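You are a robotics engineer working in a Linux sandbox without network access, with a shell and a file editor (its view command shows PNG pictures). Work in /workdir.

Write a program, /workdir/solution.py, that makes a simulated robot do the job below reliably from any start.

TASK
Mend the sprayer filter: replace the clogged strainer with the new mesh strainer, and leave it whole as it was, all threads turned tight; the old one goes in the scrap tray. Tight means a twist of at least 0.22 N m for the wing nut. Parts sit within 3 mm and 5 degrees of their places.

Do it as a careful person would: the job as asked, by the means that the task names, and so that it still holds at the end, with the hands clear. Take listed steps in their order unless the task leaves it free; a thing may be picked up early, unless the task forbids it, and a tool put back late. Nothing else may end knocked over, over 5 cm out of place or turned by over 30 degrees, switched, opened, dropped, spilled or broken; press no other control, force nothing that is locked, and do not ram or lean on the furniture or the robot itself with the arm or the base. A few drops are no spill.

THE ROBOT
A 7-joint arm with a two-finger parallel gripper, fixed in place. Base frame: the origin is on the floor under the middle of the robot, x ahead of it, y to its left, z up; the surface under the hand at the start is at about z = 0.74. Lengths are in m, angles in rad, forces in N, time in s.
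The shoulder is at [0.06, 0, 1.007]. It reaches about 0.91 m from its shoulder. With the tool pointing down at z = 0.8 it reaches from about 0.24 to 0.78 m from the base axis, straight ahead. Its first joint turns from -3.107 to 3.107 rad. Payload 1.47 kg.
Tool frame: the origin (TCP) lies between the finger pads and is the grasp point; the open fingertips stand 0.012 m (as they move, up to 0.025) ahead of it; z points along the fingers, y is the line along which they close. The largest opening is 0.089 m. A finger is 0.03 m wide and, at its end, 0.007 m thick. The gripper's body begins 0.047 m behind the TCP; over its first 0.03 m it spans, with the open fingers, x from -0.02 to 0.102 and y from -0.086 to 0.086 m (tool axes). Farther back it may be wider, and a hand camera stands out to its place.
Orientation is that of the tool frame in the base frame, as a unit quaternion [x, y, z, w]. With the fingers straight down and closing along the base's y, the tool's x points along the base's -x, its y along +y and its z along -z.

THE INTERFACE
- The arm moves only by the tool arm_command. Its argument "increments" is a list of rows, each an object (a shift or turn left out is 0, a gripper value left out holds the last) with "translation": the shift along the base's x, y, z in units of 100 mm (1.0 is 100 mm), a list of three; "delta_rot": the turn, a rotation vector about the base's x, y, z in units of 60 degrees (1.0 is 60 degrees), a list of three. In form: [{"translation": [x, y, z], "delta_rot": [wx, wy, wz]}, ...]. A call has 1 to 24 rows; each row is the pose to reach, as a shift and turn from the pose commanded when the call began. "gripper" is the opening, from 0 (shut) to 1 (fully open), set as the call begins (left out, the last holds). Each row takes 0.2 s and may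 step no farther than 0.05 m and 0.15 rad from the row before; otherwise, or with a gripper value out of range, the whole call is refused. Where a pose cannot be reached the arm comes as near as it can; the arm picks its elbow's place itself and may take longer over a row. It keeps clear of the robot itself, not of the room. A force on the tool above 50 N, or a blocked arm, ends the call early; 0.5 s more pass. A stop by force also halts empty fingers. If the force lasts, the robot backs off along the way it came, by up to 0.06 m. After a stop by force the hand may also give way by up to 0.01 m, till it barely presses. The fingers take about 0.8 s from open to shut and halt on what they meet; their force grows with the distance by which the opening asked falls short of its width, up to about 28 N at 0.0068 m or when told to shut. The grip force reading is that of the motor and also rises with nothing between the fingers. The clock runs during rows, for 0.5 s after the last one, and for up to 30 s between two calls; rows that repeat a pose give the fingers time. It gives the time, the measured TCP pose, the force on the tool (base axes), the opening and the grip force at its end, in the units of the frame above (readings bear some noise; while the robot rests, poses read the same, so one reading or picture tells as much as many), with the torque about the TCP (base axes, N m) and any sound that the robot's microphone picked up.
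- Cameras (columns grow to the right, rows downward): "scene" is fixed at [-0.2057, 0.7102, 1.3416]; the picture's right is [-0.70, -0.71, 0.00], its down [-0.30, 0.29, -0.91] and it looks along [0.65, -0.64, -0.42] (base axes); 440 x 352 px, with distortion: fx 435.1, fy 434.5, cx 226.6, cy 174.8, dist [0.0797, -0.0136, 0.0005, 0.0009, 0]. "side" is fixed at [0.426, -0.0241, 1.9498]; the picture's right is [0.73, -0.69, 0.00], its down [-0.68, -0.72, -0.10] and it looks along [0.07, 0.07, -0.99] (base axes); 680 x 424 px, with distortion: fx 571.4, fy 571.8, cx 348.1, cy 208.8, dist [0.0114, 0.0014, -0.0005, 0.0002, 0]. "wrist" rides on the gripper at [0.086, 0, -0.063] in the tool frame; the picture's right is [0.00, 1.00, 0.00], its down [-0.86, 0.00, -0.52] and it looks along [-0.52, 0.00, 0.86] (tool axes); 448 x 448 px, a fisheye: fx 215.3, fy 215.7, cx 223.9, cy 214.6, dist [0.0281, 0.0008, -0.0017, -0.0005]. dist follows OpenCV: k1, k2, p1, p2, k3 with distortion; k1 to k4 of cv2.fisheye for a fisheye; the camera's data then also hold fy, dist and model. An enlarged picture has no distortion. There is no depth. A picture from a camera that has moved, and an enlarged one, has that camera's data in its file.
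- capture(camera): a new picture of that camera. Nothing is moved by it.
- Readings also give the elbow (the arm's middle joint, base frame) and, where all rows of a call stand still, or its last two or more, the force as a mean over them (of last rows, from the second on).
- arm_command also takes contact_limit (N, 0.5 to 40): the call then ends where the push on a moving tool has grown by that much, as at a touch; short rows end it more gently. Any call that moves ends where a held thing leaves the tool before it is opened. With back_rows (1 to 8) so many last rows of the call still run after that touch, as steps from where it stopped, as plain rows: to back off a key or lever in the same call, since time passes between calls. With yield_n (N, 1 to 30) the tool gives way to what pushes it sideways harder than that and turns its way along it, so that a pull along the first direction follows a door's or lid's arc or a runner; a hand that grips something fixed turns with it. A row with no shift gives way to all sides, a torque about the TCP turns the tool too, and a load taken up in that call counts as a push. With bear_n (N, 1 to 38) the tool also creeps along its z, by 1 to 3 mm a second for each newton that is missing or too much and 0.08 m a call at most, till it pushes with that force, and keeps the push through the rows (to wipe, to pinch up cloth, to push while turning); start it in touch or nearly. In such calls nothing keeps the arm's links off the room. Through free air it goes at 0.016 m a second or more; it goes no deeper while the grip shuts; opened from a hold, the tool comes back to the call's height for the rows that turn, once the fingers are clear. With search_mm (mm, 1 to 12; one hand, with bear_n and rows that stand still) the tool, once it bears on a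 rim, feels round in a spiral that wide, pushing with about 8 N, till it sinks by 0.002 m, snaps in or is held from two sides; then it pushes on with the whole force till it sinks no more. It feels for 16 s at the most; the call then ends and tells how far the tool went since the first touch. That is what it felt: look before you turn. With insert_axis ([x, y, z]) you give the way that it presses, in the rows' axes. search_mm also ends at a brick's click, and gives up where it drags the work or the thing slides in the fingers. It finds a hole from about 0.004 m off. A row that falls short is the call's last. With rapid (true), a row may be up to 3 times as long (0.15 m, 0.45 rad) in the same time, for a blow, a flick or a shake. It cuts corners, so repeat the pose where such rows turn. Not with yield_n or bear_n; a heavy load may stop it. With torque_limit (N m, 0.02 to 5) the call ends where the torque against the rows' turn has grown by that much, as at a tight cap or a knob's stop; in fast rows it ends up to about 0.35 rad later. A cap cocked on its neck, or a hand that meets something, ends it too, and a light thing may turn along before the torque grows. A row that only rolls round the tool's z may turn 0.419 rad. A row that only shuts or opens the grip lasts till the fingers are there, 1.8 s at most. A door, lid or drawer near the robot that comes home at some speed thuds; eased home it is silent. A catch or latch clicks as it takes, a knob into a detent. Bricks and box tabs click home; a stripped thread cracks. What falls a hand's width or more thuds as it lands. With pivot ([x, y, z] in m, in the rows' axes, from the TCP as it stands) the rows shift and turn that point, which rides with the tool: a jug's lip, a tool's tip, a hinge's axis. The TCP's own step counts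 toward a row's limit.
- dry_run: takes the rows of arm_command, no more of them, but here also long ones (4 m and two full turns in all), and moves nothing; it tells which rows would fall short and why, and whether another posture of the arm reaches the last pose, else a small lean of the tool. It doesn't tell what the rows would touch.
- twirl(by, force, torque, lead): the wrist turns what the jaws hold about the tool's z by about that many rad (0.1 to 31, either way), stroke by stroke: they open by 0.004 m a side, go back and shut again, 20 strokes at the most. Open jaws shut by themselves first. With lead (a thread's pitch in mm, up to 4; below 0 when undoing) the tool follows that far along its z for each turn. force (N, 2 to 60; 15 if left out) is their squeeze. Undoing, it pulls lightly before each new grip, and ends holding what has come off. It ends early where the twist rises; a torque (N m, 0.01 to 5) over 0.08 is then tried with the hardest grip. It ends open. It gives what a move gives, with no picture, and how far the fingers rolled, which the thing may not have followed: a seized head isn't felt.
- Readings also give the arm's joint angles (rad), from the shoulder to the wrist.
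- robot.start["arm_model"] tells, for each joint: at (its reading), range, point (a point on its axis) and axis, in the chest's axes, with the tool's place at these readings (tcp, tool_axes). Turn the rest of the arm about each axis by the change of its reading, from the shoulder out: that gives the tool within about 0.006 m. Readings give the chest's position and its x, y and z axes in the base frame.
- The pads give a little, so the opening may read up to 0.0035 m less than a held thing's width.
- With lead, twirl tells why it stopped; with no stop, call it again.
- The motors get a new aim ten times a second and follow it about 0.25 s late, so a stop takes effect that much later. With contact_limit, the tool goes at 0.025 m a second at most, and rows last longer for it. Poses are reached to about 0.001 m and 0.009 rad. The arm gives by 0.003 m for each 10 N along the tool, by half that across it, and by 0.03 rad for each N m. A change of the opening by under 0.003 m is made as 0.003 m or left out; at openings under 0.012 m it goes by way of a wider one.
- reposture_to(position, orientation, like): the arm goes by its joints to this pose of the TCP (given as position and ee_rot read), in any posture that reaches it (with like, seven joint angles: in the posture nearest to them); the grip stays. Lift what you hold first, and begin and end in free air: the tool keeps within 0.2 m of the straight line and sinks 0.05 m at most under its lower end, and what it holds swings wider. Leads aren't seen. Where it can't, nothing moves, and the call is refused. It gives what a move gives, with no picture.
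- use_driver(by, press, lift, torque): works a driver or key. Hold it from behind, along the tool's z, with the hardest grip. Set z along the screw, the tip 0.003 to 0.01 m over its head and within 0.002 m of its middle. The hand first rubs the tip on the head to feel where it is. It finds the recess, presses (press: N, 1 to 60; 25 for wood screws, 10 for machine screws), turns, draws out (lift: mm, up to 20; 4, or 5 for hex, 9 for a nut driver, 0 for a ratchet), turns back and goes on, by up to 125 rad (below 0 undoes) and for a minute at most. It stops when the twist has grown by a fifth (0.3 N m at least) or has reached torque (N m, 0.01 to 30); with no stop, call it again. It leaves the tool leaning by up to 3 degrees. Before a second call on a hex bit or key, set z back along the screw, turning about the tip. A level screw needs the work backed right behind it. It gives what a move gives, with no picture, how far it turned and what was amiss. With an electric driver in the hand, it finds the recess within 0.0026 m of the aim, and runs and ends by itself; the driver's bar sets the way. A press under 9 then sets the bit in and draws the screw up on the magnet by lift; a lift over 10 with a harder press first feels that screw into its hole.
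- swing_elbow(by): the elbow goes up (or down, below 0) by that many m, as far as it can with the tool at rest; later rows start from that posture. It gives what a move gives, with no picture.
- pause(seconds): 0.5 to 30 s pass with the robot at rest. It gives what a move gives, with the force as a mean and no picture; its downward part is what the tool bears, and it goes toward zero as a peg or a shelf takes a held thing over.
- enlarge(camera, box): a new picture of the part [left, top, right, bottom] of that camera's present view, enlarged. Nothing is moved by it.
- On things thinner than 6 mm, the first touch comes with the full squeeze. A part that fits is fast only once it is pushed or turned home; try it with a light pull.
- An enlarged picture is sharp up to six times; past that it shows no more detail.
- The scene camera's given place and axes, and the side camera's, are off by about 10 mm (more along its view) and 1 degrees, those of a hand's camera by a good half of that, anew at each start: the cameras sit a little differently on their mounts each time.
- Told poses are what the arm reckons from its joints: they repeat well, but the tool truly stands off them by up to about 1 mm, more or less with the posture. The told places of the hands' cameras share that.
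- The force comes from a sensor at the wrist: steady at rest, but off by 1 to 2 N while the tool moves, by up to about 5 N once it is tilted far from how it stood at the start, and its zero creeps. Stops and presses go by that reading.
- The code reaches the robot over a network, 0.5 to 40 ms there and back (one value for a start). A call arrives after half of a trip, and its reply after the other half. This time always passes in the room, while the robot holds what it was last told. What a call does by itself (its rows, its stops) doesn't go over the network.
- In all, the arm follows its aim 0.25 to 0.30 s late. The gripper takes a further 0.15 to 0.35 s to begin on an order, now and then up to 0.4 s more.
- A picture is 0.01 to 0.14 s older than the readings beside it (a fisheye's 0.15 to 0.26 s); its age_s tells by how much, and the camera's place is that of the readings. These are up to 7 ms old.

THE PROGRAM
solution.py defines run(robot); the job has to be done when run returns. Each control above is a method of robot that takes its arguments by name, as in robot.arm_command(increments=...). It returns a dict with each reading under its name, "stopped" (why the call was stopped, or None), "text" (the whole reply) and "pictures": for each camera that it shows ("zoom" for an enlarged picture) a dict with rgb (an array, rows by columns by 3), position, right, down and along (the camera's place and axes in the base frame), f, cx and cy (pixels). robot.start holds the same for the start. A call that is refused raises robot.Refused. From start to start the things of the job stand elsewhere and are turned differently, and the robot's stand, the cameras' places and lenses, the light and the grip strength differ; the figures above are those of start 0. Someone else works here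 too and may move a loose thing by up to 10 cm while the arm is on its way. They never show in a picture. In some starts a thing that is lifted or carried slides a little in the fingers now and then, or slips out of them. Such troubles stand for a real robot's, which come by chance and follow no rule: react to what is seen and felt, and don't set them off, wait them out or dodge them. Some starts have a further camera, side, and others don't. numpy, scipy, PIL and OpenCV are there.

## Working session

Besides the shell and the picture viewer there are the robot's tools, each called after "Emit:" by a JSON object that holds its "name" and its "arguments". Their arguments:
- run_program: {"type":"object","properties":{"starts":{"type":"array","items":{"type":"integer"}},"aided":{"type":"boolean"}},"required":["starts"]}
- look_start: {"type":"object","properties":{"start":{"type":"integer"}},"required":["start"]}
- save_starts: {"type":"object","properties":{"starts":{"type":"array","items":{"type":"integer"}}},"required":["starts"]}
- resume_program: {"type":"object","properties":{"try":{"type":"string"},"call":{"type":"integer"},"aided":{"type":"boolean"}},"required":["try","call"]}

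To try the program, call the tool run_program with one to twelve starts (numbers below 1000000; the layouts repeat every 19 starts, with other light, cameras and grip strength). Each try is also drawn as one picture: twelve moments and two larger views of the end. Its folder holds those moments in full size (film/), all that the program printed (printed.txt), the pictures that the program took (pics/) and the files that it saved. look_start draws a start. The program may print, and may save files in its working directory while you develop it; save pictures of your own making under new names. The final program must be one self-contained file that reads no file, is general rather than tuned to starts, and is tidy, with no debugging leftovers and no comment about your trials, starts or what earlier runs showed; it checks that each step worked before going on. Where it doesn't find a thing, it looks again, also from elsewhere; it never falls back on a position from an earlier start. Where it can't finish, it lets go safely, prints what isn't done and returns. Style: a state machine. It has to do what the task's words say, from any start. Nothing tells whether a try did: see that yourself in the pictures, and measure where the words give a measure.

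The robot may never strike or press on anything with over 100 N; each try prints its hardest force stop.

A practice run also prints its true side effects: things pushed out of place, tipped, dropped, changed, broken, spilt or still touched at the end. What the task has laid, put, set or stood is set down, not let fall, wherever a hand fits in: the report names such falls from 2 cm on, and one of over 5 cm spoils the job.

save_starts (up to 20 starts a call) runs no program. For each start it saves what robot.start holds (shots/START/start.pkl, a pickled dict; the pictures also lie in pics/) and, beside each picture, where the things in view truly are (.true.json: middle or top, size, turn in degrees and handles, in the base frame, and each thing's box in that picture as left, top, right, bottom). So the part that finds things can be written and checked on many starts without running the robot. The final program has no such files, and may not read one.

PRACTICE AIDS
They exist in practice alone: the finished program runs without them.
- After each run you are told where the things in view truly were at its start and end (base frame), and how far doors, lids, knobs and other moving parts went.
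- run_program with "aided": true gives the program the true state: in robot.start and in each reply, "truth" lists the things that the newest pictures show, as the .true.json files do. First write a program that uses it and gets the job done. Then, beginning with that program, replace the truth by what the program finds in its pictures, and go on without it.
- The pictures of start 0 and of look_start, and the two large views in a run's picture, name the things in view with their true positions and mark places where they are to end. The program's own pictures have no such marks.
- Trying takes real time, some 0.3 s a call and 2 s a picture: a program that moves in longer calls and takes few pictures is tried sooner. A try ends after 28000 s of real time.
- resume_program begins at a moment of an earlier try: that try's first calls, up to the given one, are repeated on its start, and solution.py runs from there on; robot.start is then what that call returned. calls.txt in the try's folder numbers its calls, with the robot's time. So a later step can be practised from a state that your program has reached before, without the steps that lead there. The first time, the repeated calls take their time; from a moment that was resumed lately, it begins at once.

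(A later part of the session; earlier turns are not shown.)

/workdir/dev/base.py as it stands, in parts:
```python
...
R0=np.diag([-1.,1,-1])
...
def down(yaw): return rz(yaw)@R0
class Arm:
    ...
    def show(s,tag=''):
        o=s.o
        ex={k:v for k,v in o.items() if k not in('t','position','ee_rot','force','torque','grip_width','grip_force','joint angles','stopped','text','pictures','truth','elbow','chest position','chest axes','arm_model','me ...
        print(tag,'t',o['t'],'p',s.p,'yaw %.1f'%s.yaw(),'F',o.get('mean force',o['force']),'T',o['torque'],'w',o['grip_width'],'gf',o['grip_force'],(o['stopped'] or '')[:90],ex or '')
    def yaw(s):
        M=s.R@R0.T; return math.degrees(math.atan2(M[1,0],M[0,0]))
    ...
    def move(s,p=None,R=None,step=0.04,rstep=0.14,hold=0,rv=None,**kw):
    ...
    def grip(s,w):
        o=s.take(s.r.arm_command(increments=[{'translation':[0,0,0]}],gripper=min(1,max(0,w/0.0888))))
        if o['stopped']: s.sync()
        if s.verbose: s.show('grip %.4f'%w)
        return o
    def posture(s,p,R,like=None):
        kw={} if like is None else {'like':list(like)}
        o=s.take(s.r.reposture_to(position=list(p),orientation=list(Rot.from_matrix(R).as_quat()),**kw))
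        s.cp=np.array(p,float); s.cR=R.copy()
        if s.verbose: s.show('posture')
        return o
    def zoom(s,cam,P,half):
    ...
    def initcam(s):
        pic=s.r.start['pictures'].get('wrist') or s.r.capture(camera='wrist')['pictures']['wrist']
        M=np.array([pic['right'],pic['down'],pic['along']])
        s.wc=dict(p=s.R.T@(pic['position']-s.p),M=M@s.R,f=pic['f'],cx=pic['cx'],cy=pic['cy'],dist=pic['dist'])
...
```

Emit:
{"name": "resume_program", "arguments": {"try": "011_start0", "call": 285, "aided": true}}

```text
start 0: the program ran to its end; ended at 597 s after 142 calls; force stops 0; side effects: sf nut0 is still touched; picture: runs/012_start0/film.png
truly, at the start (base frame, m): mesh strainer middle [0.397, -0.067, 0.778], turned -146.0 degrees; filter housing middle [0.52, 0.07, 0.84], turned -90.0 degrees; clamp bar middle [0.52, 0.07, 0.9], turned -90.0 degrees; wing nut middle [0.52, 0.118, 0.919], turned -90.0 degrees; wing nut middle [0.52, 0.022, 0.919], turned -90.0 degrees; scrap tray top [0.455, 0.379, 0.744], turned -85.0 degrees
truly, at the end (base frame, m): strainer stopper middle [0.521, 0.07, 0.875], turned -90.0 degrees; filter housing middle [0.519, 0.07, 0.84], turned -90.0 degrees; clamp bar middle [0.52, 0.07, 0.903], turned -89.0 degrees; wing nut middle [0.52, 0.118, 0.917], turned -180.0 degrees; wing nut middle [0.38, 0.15, 0.753], turned 91.0 degrees; clogged strainer middle [0.455, 0.38, 0.782], turned -90.0 degrees; scrap tray top [0.455, 0.379, 0.744], turned -85.0 degrees; scrap tray middle [0.455, 0.379, 0.76], turned -85.0 degrees; peg block middle [0.401, -0.124, 0.758], turned -56.0 degrees; leaflet middle [0.696, -0.242, 0.873], turned -82.0 degrees
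 [3.0, 2.6, -0.2] T [-0.06, 0.02, 0.04] w 0.0183 gf 28.0  
mv[0.52   0.118  0.9322]{'torque_limit': 0.25} t 557.5 p [0.52   0.1184 0.9328] yaw 90.0 F [2.9, 2.2, -0.2] T [-0.04, 0.06, 0.05] w 0.0183 gf 28.2  
mv[0.52   0.118  0.9316]{'torque_limit': 0.25} t 567.4 p [0.5201 0.1183 0.9322] yaw 90.2 F [2.4, 2.1, 0.1] T [-0.06, 0.0, 0.05] w 0.0183 gf 27.7  
    wing nut [0.52, 0.118, 0.918] [0.041, 0.019, 0.026] 106.0 0 [0.905, 0.931]
    wing nut [0.38, 0.15, 0.753] [0.041, 0.019, 0.026] 91.0 0 [0.74, 0.766]
mv[0.52  0.118 0.931]{'torque_limit': 0.25} t 578.1 p [0.52   0.1179 0.932 ] yaw 90.1 F [4.4, 1.7, 0.2] T [-0.04, -0.01, 0.12] w 0.0183 gf 28.3  
mv[0.52   0.118  0.9303]{'torque_limit': 0.25} t 589.2 p [0.5191 0.1181 0.9314] yaw 167.6 F [-0.4, 0.8, 0.2] T [-0.03, -0.01, -0.04] w 0.0189 gf 28.4 stopped in row 14: the torque grew by the amount asked; the commanded pose is now the meas 
t: 589.2
position: [0.5191, 0.1181, 0.9314]
ee_rot: [0.994, -0.108, 0.002, -0.001]
force: [-0.4, 0.8, 0.2]
torque: [-0.03, -0.01, -0.04]
grip_width: 0.0189
grip_force: 28.4
joint angles: [0.14, 0.051, 0.113, 2.089, -0.007, 0.998, 0.475]
elbow: [0.125, 0.0151, 1.2971]
joints allow a turn about the tool's z of: [2.443, -3.491]
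chest position: [0.0, -0.0, 1.0069]
chest axes: [[1.0, 0.0, 0.0], [0.0, 1.0, 0.0], [0.0, 0.0, 1.0]]
stopped in row 14: the torque grew by the amount asked; the commanded pose is now the measured one
mv[0.5191 0.1181 0.9314] t 590.4 p [0.5191 0.1181 0.9314] yaw 167.7 F [-0.91, 0.86, 0.09] T [-0.06, -0.01, -0.02] w 0.0189 gf 28.1  
mv[0.5191 0.1181 0.9314] t 591.5 p [0.5191 0.1181 0.9314] yaw 166.2 F [-0.62, 0.34, -0.11] T [0.0, -0.04, 0.11] w 0.0189 gf 27.8  
mv[0.5191 0.1181 0.9314] t 592.6 p [0.5192 0.1182 0.9314] yaw 164.3 F [-0.49, 0.44, 0.16] T [-0.04, -0.06, 0.11] w 0.0189 gf 28.3  
mv[0.5191 0.1181 0.9314] t 593.7 p [0.5192 0.1182 0.9314] yaw 162.8 F [-0.5, 0.33, 0.08] T [-0.02, -0.06, 0.12] w 0.0189 gf 27.4  
mv[0.5191 0.1181 0.9314] t 594.9 p [0.5192 0.1182 0.9314] yaw 160.9 F [-0.36, 0.58, 0.07] T [-0.06, -0.05, 0.11] w 0.0189 gf 27.7  
mv[0.5191 0.1181 0.9314] t 596.0 p [0.5192 0.1182 0.9314] yaw 159.1 F [-0.15, 0.58, 0.08] T [-0.08, -0.01, 0.11] w 0.0189 gf 28.2  
mv[0.5191 0.1181 0.9314] t 597.1 p [0.5192 0.1183 0.9314] yaw 157.5 F [-0.4, 0.57, 0.01] T [-0.07, -0.04, 0.1] w 0.0189 gf 27.8  
    wing nut [0.52, 0.118, 0.917] [0.041, 0.019, 0.026] -180.0 0 [0.904, 0.93]
    wing nut [0.38, 0.15, 0.753] [0.041, 0.019, 0.026] 91.0 0 [0.74, 0.766]
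```

```bash
cd /workdir; d=$(ls -d runs/* | tail -1); cut -c1-175 $d/printed.txt | head -42
```

```text
   0.9011 [0.52   0.0706 0.9021] [-0.57, 0.45, 2.42] [-0.08, 0.01, 0.0] []
   0.9001 [0.5199 0.0704 0.9021] [-0.3, 1.05, 3.89] [-0.04, 0.02, 0.0] []
   0.8991 [0.5204 0.0706 0.902 ] [-1.29, 0.49, 5.86] [-0.06, 0.04, 0.01] []
   0.8981 [0.5206 0.0703 0.9021] [-1.48, 0.82, 7.33] [-0.05, 0.02, 0.01] []
   0.8971 [0.5205 0.0705 0.902 ] [-1.34, 0.37, 8.6] [-0.07, 0.02, 0.01] []
   0.8961 [0.5208 0.0707 0.9019] [-1.59, 0.22, 9.98] [-0.1, 0.02, 0.01] []
   0.8951 [0.5208 0.0709 0.9009] [-1.52, 0.16, 10.04] [-0.07, 0.02, 0.01] []
   0.8941 [0.5211 0.0709 0.9008] [-2.34, -0.03, 11.63] [-0.1, 0.09, 0.01] []
   0.8931 [0.5208 0.0707 0.9007] [-2.03, 0.5, 11.47] [-0.05, 0.08, 0.01] []
   0.8921 [0.5213 0.0709 0.9007] [-2.92, -0.09, 13.51] [-0.06, 0.12, 0.01] []
   0.8911 [0.5213 0.0707 0.9006] [-3.05, 0.41, 14.93] [-0.05, 0.11, 0.01] []
   0.8901 [0.5216 0.0706 0.9005] [-3.38, 0.45, 16.47] [-0.04, 0.17, 0.01] []
    strainer stopper [0.521, 0.07, 0.875] [0.03, 0.03, 0.025] -90.0 0 [0.862, 0.887]
  up 0.9015 [0.5209 0.0704 0.9016] [-0.31, 0.45, -0.22]
  up 0.9025 [0.5211 0.0702 0.9026] [-0.3, 0.41, -0.3]
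  up 0.9035 [0.5209 0.0703 0.9036] [-0.28, 0.46, -0.36]
  up 0.9045 [0.5211 0.0705 0.9048] [-0.28, 0.47, -0.24]
  up 0.9055 [0.521  0.0704 0.9057] [-0.28, 0.61, -0.34]
  up 0.9065 [0.5209 0.0703 0.9066] [-0.36, 0.52, -0.23]
mv[0.52  0.07  0.895]{'contact_limit': 6} t 393.5 p [0.5214 0.0705 0.9022] yaw 90.0 F [-0.1, 0.4, 0.5] T [-0.03, -0.06, 0.01] w 0.0177 gf 28.0 stopped in row 6: the force on t
mv[0.52  0.07  0.895]{'contact_limit': 15} t 394.9 p [0.5213 0.0702 0.9014] yaw 90.0 F [-1.5, 0.8, 10.3] T [-0.05, -0.04, 0.0] w 0.0177 gf 28.0  
grip 0.0400 t 396.7 p [0.5211 0.0701 0.9013] yaw 90.0 F [-0.5, 0.42, 0.25] T [-0.06, -0.06, 0.0] w 0.0405 gf 0.1  
mv[0.52 0.07 1.  ] t 397.8 p [0.5192 0.0697 0.9998] yaw 90.0 F [-0.1, 0.1, -0.5] T [0.0, 0.01, 0.0] w 0.0405 gf 0.1  
    strainer stopper [0.521, 0.07, 0.875] [0.03, 0.03, 0.025] -90.0 0 [0.863, 0.888]
grip 0.0000 t 406.9 p [0.5796 0.2395 0.839 ] yaw 90.1 F [-0.1, 0.27, 0.09] T [-0.03, -0.02, 0.0] w 0.0507 gf 27.8  
mv[0.52  0.07  0.879]{'contact_limit': 6} t 420.7 p [0.5201 0.0697 0.8848] yaw 90.1 F [-0.8, 0.4, 0.3] T [-0.08, -0.03, 0.01] w 0.0507 gf 27.9 stopped in row 17: the force on 
   0.8838 [0.5191 0.0696 0.8849] [0.44, 0.46, -0.17] [-0.08, -0.03, -0.01] []
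   0.8828 [0.5193 0.0696 0.8849] [-0.06, 0.33, 2.34] [-0.08, -0.04, 0.02] []
   0.8818 [0.5194 0.0696 0.8849] [-1.11, 0.3, 4.55] [-0.04, 0.09, -0.02] []
   0.8808 [0.5195 0.0697 0.8849] [-2.12, 0.14, 6.44] [-0.1, -0.03, 0.01] []
   0.8798 [0.5197 0.0698 0.8846] [-2.99, -0.04, 8.27] [-0.09, 0.18, 0.06] []
   0.8788 [0.5199 0.0699 0.8846] [-3.68, -0.15, 9.99] [-0.05, 0.08, 0.03] []
    filter housing [0.519, 0.07, 0.84] [0.051, 0.051, 0.108] -90.0 0 [0.786, 0.894]
grip 0.0000 t 439.1 p [0.3791 0.0499 0.7665] yaw 90.0 F [-0.27, 0.53, 0.2] T [-0.08, -0.02, -0.01] w 0.0261 gf 27.5  
mv[0.52  0.07  0.915]{'contact_limit': 6} t 447.6 p [0.5203 0.0701 0.9204] yaw 90.0 F [-0.1, 0.3, 0.1] T [-0.03, 0.03, 0.01] w 0.0261 gf 27.8 stopped in row 15: the force on t
    clamp bar [0.52, 0.07, 0.9] [0.128, 0.026, 0.012] -90.0 0 [0.894, 0.906]
grip 0.0000 t 458.6 p [0.3789 0.2193 0.7671] yaw 90.2 F [-0.12, 0.42, -0.12] T [-0.04, 0.0, 0.01] w 0.0189 gf 27.8  
mv[0.52  0.118 0.935]{'contact_limit': 3} t 468.1 p [0.5201 0.1182 0.9407] yaw -90.1 F [0.6, 0.6, 0.4] T [-0.01, 0.01, 0.01] w 0.0189 gf 27.6 stopped in row 9: the force on th
mv[0.52   0.118  0.9391]{'torque_limit': 0.25} t 470.2 p [0.52   0.118  0.9399] yaw 89.7 F [2.5, 1.6, 1.7] T [0.01, 0.01, 0.05] w 0.0183 gf 27.9  
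    wing nut [0.52, 0.118, 0.926] [0.041, 0.019, 0.026] 103.0 0 [0.913, 0.938]
    wing nut [0.38, 0.15, 0.753] [0.041, 0.019, 0.026] 91.0 0 [0.74, 0.766]
mv[0.52   0.118  0.9385]{'torque_limit': 0.25} t 477.6 p [0.52   0.1189 0.9386] yaw 89.9 F [4.6, 2.2, -0.1] T [0.0, 0.0, 0.04] w 0.0183 gf 27.9  
```

```bash
cd /workdir; cat > dev/e1.py <<'EOF'
def nut(o):
    return [(t['centre'][2],t['yaw']) for t in o.get('truth',[]) if t['name']=='wing nut' and t['centre'][1]>0.07]
def run(robot):
    a=Arm(robot); a.initcam(); a.verbose=False
    n=[0.52,0.118,0.919]
    def step(d,k):
        for i in range(k):
            o=a.move(rv=np.array([0,0,d]),hold=2)
            s='%.1f/%.1f Tz %.2f w %.4f gf %.0f'%(math.degrees(math.atan2((a.cR@R0.T)[1,0],(a.cR@R0.T)[0,0])),a.yaw(),o['torque'][2],o['grip_width'],o['grip_force'])
            if i%3==2: s+=str(nut(a.zoom('wrist',n,60)))
            extra=[l for l in o['text'].split('\n') if 'sound' in l or 'crack' in l]
            print(s,extra or '',end=' | ' if i%3!=2 else '\n')
    step(0.05,15)
    print('back'); step(-0.06,33)
    print('undo'); step(0.08,18)
EOF
cat dev/base.py dev/e1.py > solution.py
```

```text
(no output)
```

Emit:
{"name": "resume_program", "arguments": {"try": "006_start0", "call": 5, "aided": true}}

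```text
start 0: the program ran to its end; ended at 85 s after 89 calls; force stops 0; side effects: sf nut0 is still touched; picture: runs/013_start0/film.png
truly, at the start (base frame, m): mesh strainer middle [0.397, -0.067, 0.778], turned -146.0 degrees; filter housing middle [0.52, 0.07, 0.84], turned -90.0 degrees; clamp bar middle [0.52, 0.07, 0.9], turned -90.0 degrees; wing nut middle [0.52, 0.118, 0.919], turned -90.0 degrees; wing nut middle [0.52, 0.022, 0.919], turned -90.0 degrees; scrap tray top [0.455, 0.379, 0.744], turned -85.0 degrees
truly, at the end (base frame, m): mesh strainer middle [0.397, -0.067, 0.778], turned -146.0 degrees; filter housing middle [0.52, 0.07, 0.84], turned -90.0 degrees; clamp bar middle [0.52, 0.07, 0.9], turned -90.0 degrees; wing nut middle [0.52, 0.118, 0.919], turned -104.0 degrees; wing nut middle [0.52, 0.022, 0.919], turned -90.0 degrees; scrap tray top [0.455, 0.379, 0.744], turned -85.0 degrees; scrap tray middle [0.455, 0.379, 0.76], turned -85.0 degrees; peg block middle [0.401, -0.124, 0.758], turned -56.0 degrees; leaflet middle [0.696, -0.242, 0.873], turned -82.0 degrees
0.0189 gf 28  | 113.1/112.8 Tz -0.03 w 0.0189 gf 28  | 115.9/115.6 Tz -0.04 w 0.0189 gf 28[(0.919, -65.0)] 
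118.8/118.5 Tz -0.03 w 0.0189 gf 28  | 121.7/121.6 Tz -0.02 w 0.0189 gf 28  | 124.5/124.1 Tz -0.03 w 0.0189 gf 28[(0.919, -56.0)] 
127.4/127.0 Tz -0.02 w 0.0189 gf 28  | 130.3/130.1 Tz -0.03 w 0.0189 gf 28  | 133.1/132.9 Tz 0.00 w 0.0189 gf 28[(0.919, -47.0)] 
back
129.7/129.4 Tz 0.02 w 0.0189 gf 28  | 126.3/126.2 Tz 0.03 w 0.0189 gf 28  | 122.8/122.5 Tz 0.04 w 0.0189 gf 28[(0.919, -58.0)] 
119.4/119.2 Tz 0.03 w 0.0189 gf 28  | 115.9/116.0 Tz 0.02 w 0.0189 gf 27  | 112.5/112.2 Tz 0.02 w 0.0189 gf 28[(0.919, -68.0)] 
109.1/109.0 Tz 0.03 w 0.0189 gf 28  | 105.6/105.7 Tz 0.02 w 0.0189 gf 28  | 102.2/101.9 Tz 0.03 w 0.0189 gf 28[(0.919, -78.0)] 
98.8/98.8 Tz 0.04 w 0.0189 gf 28  | 95.3/95.1 Tz 0.03 w 0.0189 gf 28  | 91.9/91.9 Tz 0.08 w 0.0189 gf 28[(0.919, -88.0)] 
88.4/88.5 Tz 0.11 w 0.0189 gf 28  | 85.0/85.1 Tz 0.12 w 0.0189 gf 28  | 81.6/81.2 Tz 0.06 w 0.0189 gf 28[(0.919, -94.0)] 
78.1/78.2 Tz 0.05 w 0.0189 gf 28  | 74.7/74.4 Tz 0.06 w 0.0183 gf 28  | 71.3/71.0 Tz 0.10 w 0.0183 gf 28[(0.919, -95.0)] 
67.8/67.8 Tz 0.08 w 0.0183 gf 28  | 64.4/64.6 Tz 0.15 w 0.0183 gf 28  | 60.9/61.1 Tz 0.20 w 0.0183 gf 28[(0.919, -101.0)] 
57.5/57.6 Tz 0.23 w 0.0189 gf 28  | 54.1/54.3 Tz 0.09 w 0.0189 gf 28  | 50.6/50.8 Tz 0.07 w 0.0189 gf 28[(0.919, -105.0)] 
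47.2/47.5 Tz 0.10 w 0.0189 gf 28  | 43.8/44.0 Tz 0.23 w 0.0189 gf 28  | 40.3/40.5 Tz 0.41 w 0.0189 gf 28[(0.919, -114.0)] 
36.9/37.3 Tz 0.21 w 0.0189 gf 28  | 33.4/33.9 Tz 0.49 w 0.0192 gf 28  | 30.0/30.7 Tz 0.52 w 0.0192 gf 27[(0.919, -123.0)] 
26.6/27.2 Tz 0.56 w 0.0192 gf 28  | 23.1/24.0 Tz 0.49 w 0.0195 gf 28  | 19.7/20.6 Tz 0.69 w 0.0195 gf 28[(0.919, -133.0)] 
undo
24.3/24.0 Tz -0.07 w 0.0189 gf 28  | 28.9/28.5 Tz 0.03 w 0.0183 gf 28  | 33.4/32.8 Tz -0.12 w 0.0183 gf 28[(0.919, -133.0)] 
38.0/37.3 Tz -0.18 w 0.0189 gf 28  | 42.6/41.9 Tz -0.14 w 0.0189 gf 28  | 47.2/46.7 Tz 0.00 w 0.0189 gf 28[(0.919, -132.0)] 
51.8/51.3 Tz -0.06 w 0.0189 gf 28  | 56.4/56.1 Tz -0.05 w 0.0189 gf 28  | 60.9/60.5 Tz -0.03 w 0.0183 gf 28[(0.919, -132.0)] 
65.5/64.7 Tz -0.11 w 0.0183 gf 28  | 70.1/69.3 Tz -0.17 w 0.0189 gf 28  | 74.7/73.6 Tz -0.39 w 0.0189 gf 28[(0.919, -132.0)] 
79.3/77.8 Tz -0.52 w 0.0192 gf 28  | 83.9/82.6 Tz -0.37 w 0.0192 gf 28  | 88.4/87.2 Tz -0.26 w 0.0192 gf 28[(0.919, -119.0)] 
93.0/92.1 Tz -0.29 w 0.0192 gf 28  | 97.6/96.9 Tz -0.23 w 0.0189 gf 27  | 102.2/101.6 Tz -0.10 w 0.0189 gf 28[(0.919, -104.0)]
```

```bash
cd /workdir; d=$(ls -d runs/* | tail -1); cut -c1-175 $d/printed.txt | head -8
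```

```text
93.0/92.4 Tz -0.06 w 0.0189 gf 28  | 95.9/95.5 Tz -0.05 w 0.0189 gf 28  | 98.8/98.4 Tz -0.01 w 0.0189 gf 28[(0.919, -82.0)] 
101.6/101.1 Tz -0.02 w 0.0189 gf 28  | 104.5/104.1 Tz -0.01 w 0.0189 gf 28  | 107.4/107.0 Tz -0.04 w 0.0189 gf 27[(0.919, -73.0)] 
110.2/110.0 Tz -0.03 w 0.0189 gf 28  | 113.1/112.8 Tz -0.03 w 0.0189 gf 28  | 115.9/115.6 Tz -0.04 w 0.0189 gf 28[(0.919, -65.0)] 
118.8/118.5 Tz -0.03 w 0.0189 gf 28  | 121.7/121.6 Tz -0.02 w 0.0189 gf 28  | 124.5/124.1 Tz -0.03 w 0.0189 gf 28[(0.919, -56.0)] 
127.4/127.0 Tz -0.02 w 0.0189 gf 28  | 130.3/130.1 Tz -0.03 w 0.0189 gf 28  | 133.1/132.9 Tz 0.00 w 0.0189 gf 28[(0.919, -47.0)] 
back
129.7/129.4 Tz 0.02 w 0.0189 gf 28  | 126.3/126.2 Tz 0.03 w 0.0189 gf 28  | 122.8/122.5 Tz 0.04 w 0.0189 gf 28[(0.919, -58.0)] 
119.4/119.2 Tz 0.03 w 0.0189 gf 28  | 115.9/116.0 Tz 0.02 w 0.0189 gf 27  | 112.5/112.2 Tz 0.02 w 0.0189 gf 28[(0.919, -68.0)] 
```

```bash
cd /workdir; cat > dev/e1.py <<'EOF'
def pose(yaw,pitch=0): return down(math.radians(yaw))@Rot.from_euler('y',math.radians(pitch)).as_matrix()
def run(robot):
    a=Arm(robot); a.initcam(); a.verbose=False
    x,y=0.52,0.07
    a.move([a.cp[0],a.cp[1],1.02]); a.move([x,y,1.02],pose(90))
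    for yaw in (90,180,270):
        a.move([x,y,0.98],pose(yaw),hold=2); a.zoom('wrist',[x,y,0.84],95)
    a.move([x,y,1.02],pose(180)); a.move([x,y,1.02],pose(90))
    for (P,zs,half) in (([0.38,0.22,0.752],0.81,45),([0.4605,0.1805,0.752],0.815,45),([0.38,0.05,0.746],0.85,95),([0.58,0.24,0.80],0.91,80),([0.397,-0.067,0.785],0.875,70),([0.455,0.379,0.76],0.93,110)):
        for yaw,off in ((90,0),(135,0),(180,-0.05)):
            R=pose(yaw); p=np.array([P[0],P[1],zs])-R[:,0]*off
            if off and P[0]<0.47 and P[1]<0.2: R=pose(30); p=np.array([P[0],P[1],zs])-R[:,0]*off
            a.move([a.cp[0],a.cp[1],1.0]); a.move([p[0],p[1],1.0],R); a.move(p,hold=2,contact_limit=None) if False else a.move(p,hold=2)
            a.zoom('wrist',P,half)
    a.move([a.cp[0],a.cp[1],1.1]); a.move([0.45,0.1,1.15],pose(180),hold=2); robot.capture(camera='wrist')
    for P in ([x,y,0.8],[x,y,0.89],[0.38,0.2,0.75],[0.58,0.24,0.8]): a.zoom('scene',P,36)
EOF
cat dev/base.py dev/e1.py > solution.py
```

```text
(no output)
```

Emit:
{"name": "resume_program", "arguments": {"try": "010_start0", "call": 259}}

```text
start 0: the program ran to its end; ended at 454 s after 94 calls; force stops 0; side effects: none; picture: runs/014_start0/film.png
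truly, at the start (base frame, m): mesh strainer middle [0.397, -0.067, 0.778], turned -146.0 degrees; filter housing middle [0.52, 0.07, 0.84], turned -90.0 degrees; clamp bar middle [0.52, 0.07, 0.9], turned -90.0 degrees; wing nut middle [0.52, 0.118, 0.919], turned -90.0 degrees; wing nut middle [0.52, 0.022, 0.919], turned -90.0 degrees; scrap tray top [0.455, 0.379, 0.744], turned -85.0 degrees
truly, at the end (base frame, m): mesh strainer middle [0.397, -0.067, 0.778], turned -146.0 degrees; strainer stopper middle [0.461, 0.18, 0.753], turned -90.0 degrees; filter housing middle [0.58, 0.24, 0.794], turned -90.0 degrees; clamp bar middle [0.38, 0.05, 0.746], turned -90.0 degrees; wing nut middle [0.38, 0.22, 0.753], turned 91.0 degrees; wing nut middle [0.38, 0.15, 0.753], turned 91.0 degrees; clogged strainer middle [0.455, 0.38, 0.782], turned -90.0 degrees; scrap tray top [0.455, 0.379, 0.744], turned -85.0 degrees
```

```bash
cd /workdir; cat > dev/e1.py <<'EOF'
def pose(yaw,pitch=0): return down(math.radians(yaw))@Rot.from_euler('y',math.radians(pitch)).as_matrix()
def run(robot):
    a=Arm(robot); a.initcam(); a.verbose=False
    tr=[t for t in robot.start['truth'] if t['name']=='clamp bar'][0]
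    x,y=tr['centre'][:2]; phi=math.atan2(y,x-0.06); y0=tr['yaw']+90
    a.posture([0.06+0.42*math.cos(phi),0.42*math.sin(phi),1.15],down(phi+math.pi),like=[phi,-0.2,0,1.6,0,1.8,0]); a.move(hold=2); robot.capture(camera='wrist')
    a.move([x,y,1.05],pose(y0+135))
    for yaw in (45,135,225,315):
        a.move([x,y,1.0],pose(y0+yaw),hold=2); a.zoom('wrist',[x,y,0.85],85); a.show()
    for yaw in (270,180,90):
        a.move([x,y,1.0],pose(y0+yaw),hold=2); a.zoom('wrist',[x,y,0.85],85)
    a.grip(0); a.move([x,y,0.94]); a.move([x,y,0.92],step=0.002,contact_limit=3); a.show('touch')
    a.move([x,y,1.0],hold=2)
    for w in (0,0.03,0.06,0.0888):
        a.grip(w); robot.capture(camera='wrist')
    a.zoom('scene',[x,y,0.8],36); a.zoom('scene',[x,y,0.89],36); a.zoom('scene',[x,y,1.04],50)
    a.move(R=pose(y0+180),hold=2); a.zoom('scene',[x,y,1.04],50)
EOF
cat dev/base.py dev/e1.py > solution.py; ls runs | tail -1
```

```text
014_start0
```

Emit:
{"name": "run_program", "arguments": {"starts": [0,1,7,16], "aided": true}}

```text
start 0: the program ran to its end; ended at 43 s after 35 calls; force stops 0; side effects: none; picture: runs/015_start0/film.png
truly, at the start (base frame, m): mesh strainer middle [0.397, -0.067, 0.778], turned -146.0 degrees; filter housing middle [0.52, 0.07, 0.84], turned -90.0 degrees; clamp bar middle [0.52, 0.07, 0.9], turned -90.0 degrees; wing nut middle [0.52, 0.118, 0.919], turned -90.0 degrees; wing nut middle [0.52, 0.022, 0.919], turned -90.0 degrees; scrap tray top [0.455, 0.379, 0.744], turned -85.0 degrees
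truly, at the end (base frame, m): mesh strainer middle [0.397, -0.067, 0.778], turned -146.0 degrees; filter housing middle [0.52, 0.07, 0.84], turned -90.0 degrees; clamp bar middle [0.52, 0.07, 0.9], turned -90.0 degrees; wing nut middle [0.52, 0.118, 0.919], turned -90.0 degrees; wing nut middle [0.52, 0.022, 0.919], turned -90.0 degrees; scrap tray top [0.455, 0.379, 0.744], turned -85.0 degrees; peg block middle [0.401, -0.124, 0.758], turned -56.0 degrees; leaflet middle [0.696, -0.242, 0.873], turned -82.0 degrees; scrap tray middle [0.455, 0.379, 0.76], turned -85.0 degrees
 t 9.9 p [0.52   0.0701 0.9997] yaw 45.0 F [0.15, -0.04, 0.04] T [0.0, -0.01, 0.01] w 0.0888 gf 0.1  
 t 13.2 p [0.5198 0.0699 1.    ] yaw 135.0 F [0.01, 0.21, 0.04] T [-0.04, -0.02, 0.0] w 0.0888 gf 0.0  
 t 16.6 p [0.5199 0.0701 1.    ] yaw -134.8 F [0.07, 0.12, 0.09] T [0.0, 0.02, 0.01] w 0.0888 gf 0.0  
 t 19.9 p [0.5199 0.0705 1.    ] yaw -45.0 F [-0.1, 0.13, -0.02] T [-0.01, -0.02, 0.0] w 0.0888 gf 0.1  
touch t 33.3 p [0.5198 0.07   0.9299] yaw 89.8 F [-0.3, 0.0, 0.6] T [-0.01, 0.01, 0.01] w 0.0 gf 22.1 stopped in row 7: the force on the tool changed by as much as was asked; the commanded pos

start 1: the program ran to its end; ended at 42 s after 35 calls; force stops 0; side effects: none; picture: runs/015_start1/film.png
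truly, at the start (base frame, m): mesh strainer middle [0.547, 0.327, 0.778], turned 123.0 degrees; filter housing middle [0.46, 0.488, 0.84], turned -45.0 degrees; clamp bar middle [0.46, 0.488, 0.9], turned -45.0 degrees; wing nut middle [0.426, 0.522, 0.919], turned -45.0 degrees; wing nut middle [0.493, 0.454, 0.919], turned -45.0 degrees; scrap tray top [0.208, 0.623, 0.744], turned -80.0 degrees
truly, at the end (base frame, m): mesh strainer middle [0.547, 0.327, 0.778], turned 123.0 degrees; filter housing middle [0.46, 0.488, 0.84], turned -45.0 degrees; clamp bar middle [0.46, 0.488, 0.9], turned -45.0 degrees; wing nut middle [0.426, 0.522, 0.919], turned -45.0 degrees; wing nut middle [0.493, 0.454, 0.919], turned -45.0 degrees; scrap tray top [0.208, 0.623, 0.744], turned -80.0 degrees; peg block middle [0.643, 0.29, 0.758], turned -37.0 degrees; scrap tray middle [0.208, 0.623, 0.76], turned -80.0 degrees
 t 9.0 p [0.4603 0.4879 1.0004] yaw 90.0 F [-0.34, -0.12, -0.05] T [0.03, -0.07, 0.0] w 0.0888 gf 0.1  
 t 12.4 p [0.4598 0.488  1.0002] yaw 179.9 F [-0.22, -0.2, -0.13] T [0.08, 0.0, 0.0] w 0.0888 gf 0.0  
 t 15.7 p [0.4598 0.4878 0.9997] yaw -90.2 F [-0.27, -0.29, 0.08] T [0.06, -0.06, -0.01] w 0.0888 gf 0.0  
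 t 19.1 p [0.4603 0.4879 1.0001] yaw -0.1 F [0.08, -0.49, -0.15] T [0.08, 0.02, 0.0] w 0.0888 gf 0.1  
touch t 32.8 p [0.4604 0.4878 0.9303] yaw 135.1 F [-0.4, 0.0, 0.7] T [-0.05, -0.02, 0.0] w 0.0 gf 22.7 stopped in row 8: the force on the tool changed by as much as was asked; the commanded pos

start 7: the program ran to its end; ended at 43 s after 35 calls; force stops 0; side effects: none; picture: runs/015_start7/film.png
truly, at the start (base frame, m): mesh strainer middle [0.587, -0.263, 0.778], turned 5.0 degrees; filter housing middle [0.52, 0.07, 0.84], turned -90.0 degrees; clamp bar middle [0.52, 0.07, 0.9], turned -90.0 degrees; wing nut middle [0.52, 0.118, 0.919], turned -90.0 degrees; wing nut middle [0.52, 0.022, 0.919], turned -90.0 degrees; scrap tray top [0.589, 0.343, 0.744], turned -85.0 degrees; peg block middle [0.51, -0.2, 0.758], turned -82.0 degrees
truly, at the end (base frame, m): mesh strainer middle [0.587, -0.263, 0.778], turned 5.0 degrees; filter housing middle [0.52, 0.07, 0.84], turned -90.0 degrees; clamp bar middle [0.52, 0.07, 0.9], turned -90.0 degrees; wing nut middle [0.52, 0.118, 0.919], turned -90.0 degrees; wing nut middle [0.52, 0.022, 0.919], turned -90.0 degrees; scrap tray top [0.589, 0.343, 0.744], turned -85.0 degrees; peg block middle [0.51, -0.2, 0.758], turned -82.0 degrees; scrap tray middle [0.589, 0.343, 0.76], turned -85.0 degrees
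 t 10.2 p [0.5198 0.07   1.0001] yaw 45.0 F [0.01, 0.04, 0.01] T [-0.01, 0.01, -0.01] w 0.0888 gf 0.0  
 t 13.6 p [0.5202 0.0698 1.0001] yaw 135.0 F [0.07, 0.04, 0.0] T [-0.02, 0.01, -0.01] w 0.0888 gf 0.1  
 t 16.9 p [0.5203 0.0703 1.0001] yaw -134.8 F [0.09, 0.11, 0.12] T [-0.01, 0.0, 0.0] w 0.0888 gf 0.1  
 t 20.3 p [0.5197 0.0697 1.0002] yaw -45.2 F [0.04, 0.01, -0.04] T [-0.03, 0.0, 0.0] w 0.0888 gf 0.1  
touch t 33.9 p [0.5202 0.0702 0.9302] yaw 89.8 F [-0.3, 0.0, 1.0] T [0.0, 0.05, 0.02] w 0.0 gf 22.9 stopped in row 7: the force on the tool changed by as much as was asked; the commanded pos

start 16: the program ran to its end; ended at 43 s after 35 calls; force stops 0; side effects: none; picture: runs/015_start16/film.png
truly, at the start (base frame, m): mesh strainer middle [0.573, 0.311, 0.778], turned 68.0 degrees; filter housing middle [0.318, 0.559, 0.84], turned -45.0 degrees; clamp bar middle [0.318, 0.559, 0.9], turned -45.0 degrees; wing nut middle [0.284, 0.593, 0.919], turned -45.0 degrees; wing nut middle [0.352, 0.525, 0.919], turned -45.0 degrees; scrap tray top [0.092, 0.766, 0.744], turned -56.0 degrees
truly, at the end (base frame, m): mesh strainer middle [0.573, 0.311, 0.778], turned 68.0 degrees; filter housing middle [0.318, 0.559, 0.84], turned -45.0 degrees; clamp bar middle [0.318, 0.559, 0.9], turned -45.0 degrees; wing nut middle [0.284, 0.593, 0.919], turned -45.0 degrees; wing nut middle [0.352, 0.525, 0.919], turned -45.0 degrees; scrap tray top [0.092, 0.766, 0.744], turned -56.0 degrees; peg block middle [0.502, 0.361, 0.758], turned -37.0 degrees; scrap tray middle [0.092, 0.766, 0.76], turned -56.0 degrees; leaflet middle [0.707, 0.513, 0.873], turned -58.0 degrees
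 t 9.2 p [0.3186 0.559  0.9995] yaw 89.8 F [-0.09, 0.16, -0.25] T [-0.03, 0.01, -0.01] w 0.0888 gf 0.1  
 t 12.7 p [0.3184 0.5592 0.9997] yaw 180.0 F [-0.29, 0.11, -0.27] T [-0.02, -0.04, -0.02] w 0.0888 gf 0.1  
 t 16.1 p [0.3182 0.5591 0.9998] yaw -89.8 F [-0.37, 0.18, -0.25] T [-0.07, -0.06, -0.01] w 0.0888 gf 0.0  
 t 19.5 p [0.3186 0.5595 0.9999] yaw 0.0 F [-0.72, -0.14, -0.16] T [0.01, -0.1, -0.01] w 0.0888 gf 0.1  
touch t 33.3 p [0.3177 0.5586 0.9299] yaw 134.9 F [-0.6, -0.2, 0.8] T [-0.05, -0.08, 0.0] w 0.0 gf 22.7 stopped in row 8: the force on the tool changed by as much as was asked; the commanded pos
```

```bash
cd /workdir; ls runs | tail -5
```

```text
014_start0
015_start0
015_start1
015_start16
015_start7
```

```bash
mkdir -p /workdir/src; cd /workdir; cat > src/10_geometry.py <<'EOF'
# ---------------------------------------------------------------- geometry

UP = np.array([0.0, 0.0, 1.0])
MM = 0.001


def unit(v):
    return v / (np.linalg.norm(v, axis=-1, keepdims=True) + 1e-12)


def wrap(angle, period=2 * math.pi):
    return (angle + period / 2) % period - period / 2


def turn(vector):
    return Rotation.from_rotvec(vector).as_matrix()


def about_x(angle):
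    return turn([angle, 0, 0])


def about_y(angle):
    return turn([0, angle, 0])


def about_z(angle):
    return turn([0, 0, angle])


class Pose:
    """A rigid placement: x -> R x + p."""

    def __init__(self, p=(0, 0, 0), R=None):
        self.p = np.array(p, float)
        self.R = np.eye(3) if R is None else np.array(R, float)

    def __matmul__(self, other):
        return Pose(self.R @ other.p + self.p, self.R @ other.R)

    def __call__(self, points):
        return np.asarray(points) @ self.R.T + self.p

    def inverse(self):
        return Pose(-self.R.T @ self.p, self.R.T)

    def shifted(self, shift):
        return Pose(self.p + shift, self.R)

    def nudged(self, step):
        """Shifted by step[:3] and turned about its own origin by step[3:], in the outer axes."""
        return Pose(self.p + step[:3], turn(step[3:]) @ self.R)

    @property
    def yaw(self):
        return math.atan2(self.R[1, 0], self.R[0, 0])

    @property
    def tilt(self):
        return math.acos(np.clip(self.R[2, 2], -1, 1))


class Solid:
    """A convex solid: its corners, face planes and edges with the normals on their two sides."""

    def __init__(self, corners, colour=None):
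        self.corners = np.array(corners, float)
        self.colour = colour
        hull = ConvexHull(self.corners)
        self.planes = np.unique(hull.equations.round(7), axis=0)
        self.edges = []
        for face, (simplex, neighbours) in enumerate(zip(hull.simplices, hull.neighbors)):
            for k, other in enumerate(neighbours):
                one, two = hull.equations[face, :3], hull.equations[other, :3]
                if other > face and one @ two < 0.99999:
                    ends = self.corners[np.delete(simplex, k)]
                    self.edges.append((ends[0], ends[1], one, two, one @ two < 0.6))

    def hides(self, points, eye):
        """Which points have this solid between them and the eye."""
        height = points @ self.planes[:, :3].T + self.planes[:, 3] + 0.25 * MM
        rate = (eye - points) @ self.planes[:, :3].T
        with np.errstate(divide="ignore", invalid="ignore"):
            crossing = -height / rate
        enter = np.where(rate < 0, crossing, 0).max(axis=1)
        leave = np.where(rate >= 0, crossing, 1).min(axis=1)
        return enter < leave

    def distance(self, points):
        """A lower bound of the points' distance from the solid; below zero inside it."""
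        return (points @ self.planes[:, :3].T + self.planes[:, 3]).max(axis=1)


def circle(radius, z, x=0.0, y=0.0, count=32):
    angles = np.arange(count) * 2 * math.pi / count
    return MM * np.column_stack([x + radius * np.cos(angles), y + radius * np.sin(angles), np.full(count, z)])


def lathe(profile, colour=None, x=0.0, y=0.0):
    """A turned solid from (radius, z) pairs in mm."""
    return Solid(np.vstack([circle(radius, z, x, y) for radius, z in profile]), colour)


def block(xs, ys, zs, colour=None):
    """A box from its limits in mm."""
    return Solid([(x * MM, y * MM, z * MM) for x in xs for y in ys for z in zs], colour)


class Shape:
    """Solids with rims (radius, z, x, y, facing) drawn on them, and points along all their edges."""

    def __init__(self, solids, rims=(), spacing=1.5):
        self.solids, self.rims = list(solids), list(rims)
        self.corners = np.vstack([solid.corners for solid in self.solids])
        edges = [edge for solid in self.solids for edge in solid.edges]
        for radius, z, x, y, facing in rims:
            ring = circle(radius, z, x, y)
            edges += [(a, b, facing * UP, facing * UP, True) for a, b in zip(ring, np.roll(ring, 1, axis=0))]
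        samples = []
        for a, b, one, two, sharp in edges:
            count = max(1, round(np.linalg.norm(b - a) / (spacing * MM)))
            along = unit(b - a)
            samples += [(*(a + (b - a) * (k + 0.5) / count), *along, *one, *two, sharp) for k in range(count)]
        table = np.array(samples, float)
        self.points, self.tangents = table[:, 0:3], table[:, 3:6]
        self.sides = table[:, 6:9], table[:, 9:12]
        self.sharp = table[:, 12] > 0

    def hides(self, points, eye):
        hidden = np.zeros(len(points), bool)
        for solid in self.solids:
            hidden |= solid.hides(points, eye)
        return hidden

    def distance(self, points):
        return np.min([solid.distance(points) for solid in self.solids], axis=0)

    def outline(self, pose, eye, covers=()):
        """The edge points (own frame) and tangents that show from the eye; covers are (shape, pose)."""
        own_eye = pose.inverse()(eye)
        one, two = (((own_eye - self.points) * side).sum(axis=1) > 0 for side in self.sides)
        chosen = np.flatnonzero((one ^ two) | (self.sharp & one))
        chosen = chosen[~self.hides(self.points[chosen], own_eye)]
        for shape, place in covers:
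            back = place.inverse()
            chosen = chosen[~shape.hides(back(pose(self.points[chosen])), back(eye))]
        return self.points[chosen], self.tangents[chosen]
EOF
cat > src/00_head.py <<'EOF'
"""Mends the sprayer filter: takes it apart, scraps the clogged strainer, fits the new one, closes it.

The parts are known by their shapes and colours. Their places are found by fitting these shapes to the
hand camera's pictures, before every grip and again while they are held. The job itself is the state
machine in class Job.
"""
import math

import cv2
import numpy as np
from scipy import ndimage
from scipy.spatial import ConvexHull
from scipy.spatial.transform import Rotation

EOF
cat > src/30_view.py <<'EOF'
# ---------------------------------------------------------------- pictures and edge fitting


class View:
    """One picture with its camera. mount is the camera's true pose in its told frame."""

    def __init__(self, picture, mount=None, covers=()):
        self.rgb = np.asarray(picture["rgb"], np.float32)
        self.size = np.array(self.rgb.shape[1::-1])
        self.told = Pose(picture["position"], np.column_stack([picture[k] for k in ("right", "down", "along")]))
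        self.mount = mount or Pose()
        self.focal = np.array([picture["f"], picture.get("fy", picture["f"])], float)
        self.centre = np.array([picture["cx"], picture["cy"]], float)
        self.model, self.dist = picture.get("model"), picture.get("dist")
        self.covers = list(covers)
        self.tones = cv2.GaussianBlur(16 * np.sqrt(self.rgb + 4), (0, 0), 0.7)

    @property
    def camera(self):
        return self.told @ self.mount

    def project(self, points, mount=None):
        local = (self.told @ (mount or self.mount)).inverse()(points)
        if self.model == "fisheye":
            aside = np.hypot(local[..., 0], local[..., 1])[..., None] + 1e-9
            angle = np.minimum(np.arctan2(aside, local[..., 2:]), 1.5)
            flat = local[..., :2] / aside * angle * np.polyval([*self.dist[::-1], 1], angle ** 2)
        else:
            flat = local[..., :2] / np.maximum(local[..., 2:], 1e-3)
            if self.model:
                square = np.minimum((flat ** 2).sum(axis=-1, keepdims=True), 1.0)
                flat = flat * (1 + self.dist[0] * square + self.dist[1] * square ** 2)
        return flat * self.focal + self.centre - 0.5

    def inside(self, pixels, margin=0):
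        return ((pixels >= margin) & (pixels <= self.size - 1 - margin)).all(axis=-1)

    def edge_pixels(self, points, tangents, mount=None):
        """Pixels of edge points, and the edges' normals in the picture."""
        pixels = self.project(points, mount)
        along = unit(self.project(points + 1e-4 * tangents, mount) - pixels)
        return pixels, along[:, ::-1] * [-1, 1]

    def steps(self, pixels, normals, reach, keep=4):
        """Offsets and strengths of the strongest colour steps across each edge, within reach pixels."""
        offsets = np.arange(-reach - 1, reach + 1.25, 0.5)
        profile = 0
        for aside in (-1.5, 0, 1.5):
            spots = (pixels + aside * normals[:, ::-1] * [1, -1])[:, None] + offsets[:, None] * normals[:, None]
            profile = profile + cv2.remap(self.tones, spots.astype(np.float32), None, cv2.INTER_LINEAR,
                                          borderMode=cv2.BORDER_REPLICATE) / 3
        slope = np.linalg.norm(2 * ndimage.gaussian_filter1d(profile, 1.2, axis=1, order=1), axis=2)
        before, here, after = slope[:, :-2], slope[:, 1:-1], slope[:, 2:]
        peaks = np.where((here > before) & (here >= after), here, 0)
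        exact = offsets[1:-1] + 0.25 * (before - after) / np.minimum(before - 2 * here + after, -1e-6)
        best = np.argsort(-peaks, axis=1)[:, :keep]
        strength = np.take_along_axis(peaks, best, axis=1)
        return np.where(strength > 0, np.take_along_axis(exact, best, axis=1), 0), strength


def trust(strength):
    """How surely a colour step of this strength is an edge and not grain."""
    return strength ** 3 / (strength ** 3 + 5.0 ** 3)


class Fit:
    """A fitted pose, the camera's mount, and the share of the shape's outline that the pictures bear out."""

    def __init__(self, pose, mount, support):
        self.pose, self.mount, self.support = pose, mount, support


def fit_shape(shape, pose, views, freedom, reaches=(10, 5, 3), mount_freedom=None, covers=(), carriers=None):
    """Moves the shape till its edges lie on the pictures' edges.

    freedom holds the likely errors of the pose (three shifts, three turns). With mount_freedom the
    camera's mount is fitted too. With carriers, the pose is in the frame that carriers gives per view.
    """
    carriers = carriers or [Pose()] * len(views)
    scale = np.array([*freedom, *(np.zeros(6) if mount_freedom is None else mount_freedom)], float)
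    free = np.flatnonzero(scale > 0)
    mount0 = views[0].mount

    def unpack(x):
        step = np.zeros(12)
        step[free] = x * scale[free]
        return pose.nudged(step[:6]), (mount0.nudged(step[6:]) if mount_freedom is not None else None)

    x, support = np.zeros(len(free)), 0.0
    for reach in reaches:
        here, mount = unpack(x)
        rows, offsets, strengths = [], [], []
        for view, carrier in zip(views, carriers):
            placed = carrier @ here
            eye = (view.told @ (mount or view.mount)).p
            points, tangents = shape.outline(placed, eye, [*view.covers, *covers])
            pixels, normals = view.edge_pixels(placed(points), tangents @ placed.R.T, mount)
            seen = view.inside(pixels, 3)
            if seen.sum() < 5:
                continue
            points, pixels, normals = points[seen], pixels[seen], normals[seen]
            columns = []
            for k in range(len(x)):
                there, other = unpack(x + 0.01 * np.eye(len(x))[k])
                columns.append(((view.project((carrier @ there)(points), other) - pixels) * normals).sum(axis=1) / 0.01)
            offset, strength = view.steps(pixels, normals, reach)
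            rows.append(np.column_stack(columns))
            offsets.append(offset)
            strengths.append(strength)
        if not rows:
            return Fit(here, mount, 0.0)
        rows, offsets, strengths = np.vstack(rows), np.vstack(offsets), np.vstack(strengths)
        sure = trust(strengths)
        merit = sure * np.sqrt(strengths / (strengths.max(axis=1, keepdims=True) + 1e-9))
        step = np.zeros(len(x))
        for blur in np.geomspace(reach / 2, max(0.7, reach / 6), 8):
            misses = offsets - (rows @ step)[:, None]
            weights = merit * np.exp(-0.5 * (misses / blur) ** 2)
            weights /= weights.sum(axis=1, keepdims=True) + 0.25
            weights /= 6 * blur ** 2
            normal = rows.T @ (rows * weights.sum(axis=1)[:, None]) + np.eye(len(x))
            step += np.linalg.solve(normal, rows.T @ (weights * misses).sum(axis=1) - x - step)
        x += step
        misses = offsets - (rows @ step)[:, None]
        support = float((sure * np.exp(-0.5 * (misses / 1.5) ** 2)).max(axis=1).mean())
    return Fit(*unpack(x), support)
EOF
cat > dev/geo.py <<'EOF'
import json,glob,sys,pickle
for f in ('00_head','10_geometry','30_view'): exec(open('/workdir/src/%s.py'%f).read())
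np.set_printoptions(precision=4,suppress=True,linewidth=170)
def load(f):
    j=json.load(open(f[:-4]+'.json')); j['rgb']=cv2.imread(f)[:,:,::-1].copy(); return j
def draw(view,items,scale=2,covers=()):
    im=cv2.resize(view.rgb[:,:,::-1].astype(np.uint8),None,fx=scale,fy=scale,interpolation=cv2.INTER_CUBIC)
    for shape,pose in items:
        pts,_=shape.outline(pose,view.camera.p,[*view.covers,*covers])
        for u,v in view.project(pose(pts)):
            if abs(u)<2000 and abs(v)<2000: cv2.circle(im,(int((u+0.5)*scale*16-8),int((v+0.5)*scale*16-8)),14,(255,0,255),-1,cv2.LINE_AA,4)
    return im
def sheet(ims,cols,out='/workdir/dev/a.png'):
    H=max(i.shape[0] for i in ims); W=max(i.shape[1] for i in ims)
    ims=[np.pad(i,((0,H-i.shape[0]),(0,W-i.shape[1]),(0,0))) for i in ims]
    ims+=[ims[0]*0]*(-len(ims)%cols)
    cv2.imwrite(out,np.vstack([np.hstack(ims[k:k+cols]) for k in range(0,len(ims),cols)]))
D=dict(px=95,py=55,pz=6,sx=84,sy=44,sr=4,bx=60,by=30,bz=46,hr=25.4,hz=154,hb=2,st=183,sc=1.5,nh=11,nr=9.5,wt=2.25,
       w0x=5,w1x=9.5,w1z=2,w2x=20.5,w2z=15,w3x=20,w3z=24,w4x=14,w4z=25.5,nhole=4.2,bossr=22,spr=10,spz=100,spc=3,spl=5,bhole=4.75)
def nut_solids(D,x=0,z=0):
    prof=[(D['w0x'],D['nh']),(D['w1x'],D['w1z']),(D['w2x'],D['w2z']),(D['w3x'],D['w3z']),(D['w4x'],D['w4z'])]
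    return [lathe([(D['nr'],z),(D['nr'],z+D['nh'])],x=x)]+[Solid([((x+s*a)*MM,t*D['wt']*MM,(z+b)*MM) for a,b in prof for t in(-1,1)]) for s in(-1,1)]
def base_solids(D):
    return [block((-D['px'],D['px']),(-D['py'],D['py']),(0,D['pz'])),block((-D['bx'],D['bx']),(-D['by'],D['by']),(D['pz'],D['bz']))]+[lathe([(4,D['bz']),(4,D['st']-D['sc']),(4-D['sc']*0.7,D['st'])],x=s*48) for s in(-1,1)]
def screws(D): return [(D['sr'],D['pz']+0.3,a*D['sx'],b*D['sy'],1) for a in(-1,1) for b in(-1,1)]
def whole(D):
    return Shape(base_solids(D)+[lathe([(D['hr'],D['bz']),(D['hr'],D['hz']-D['hb']),(D['hr']-D['hb'],D['hz'])]),block((-64,64),(-13,13),(154,166))]+nut_solids(D,48,166)+nut_solids(D,-48,166),screws(D),2)
EOF
cat > dev/t1.py <<'EOF'
exec(open('/workdir/dev/geo.py').read())
fs=sorted(glob.glob('runs/015_start0/pics/*zoom.png'))
V=[View(load(f)) for f in fs[:7]]
sh=whole(D); P=Pose([0.52,0.07,0.74],about_z(-math.pi/2))
fit=fit_shape(sh,P,V,[.003,.003,.0002,0,0,.02],reaches=(25,20,12,8,5,3),mount_freedom=[.006]*3+[.01]*3)
print(fit.pose.p,fit.pose.yaw,fit.mount.p,Rotation.from_matrix(fit.mount.R).as_rotvec(),fit.support)
for v in V: v.mount=fit.mount
S=[View(load(f)) for f in fs[7:]]
f2=fit_shape(sh,fit.pose,S[:2],[0]*6,reaches=(50,40,25,12,8,5,3),mount_freedom=[.01]*3+[.02]*3); print(f2.support,f2.mount.p)
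for v in S: v.mount=f2.mount
sheet([draw(v,[(sh,fit.pose)],1.5) for v in (V[0],V[5],V[6],S[0],S[1],S[2])],3)
EOF
python3 dev/t1.py
```

```text
[0.5207 0.0708 0.74  ] -1.5690840509703017 [-0.0057 -0.0003  0.008 ] [-0.0331  0.0109  0.0058] 0.5340432901749884
0.636177693517186 [-0.0041  0.0154  0.0242]
```

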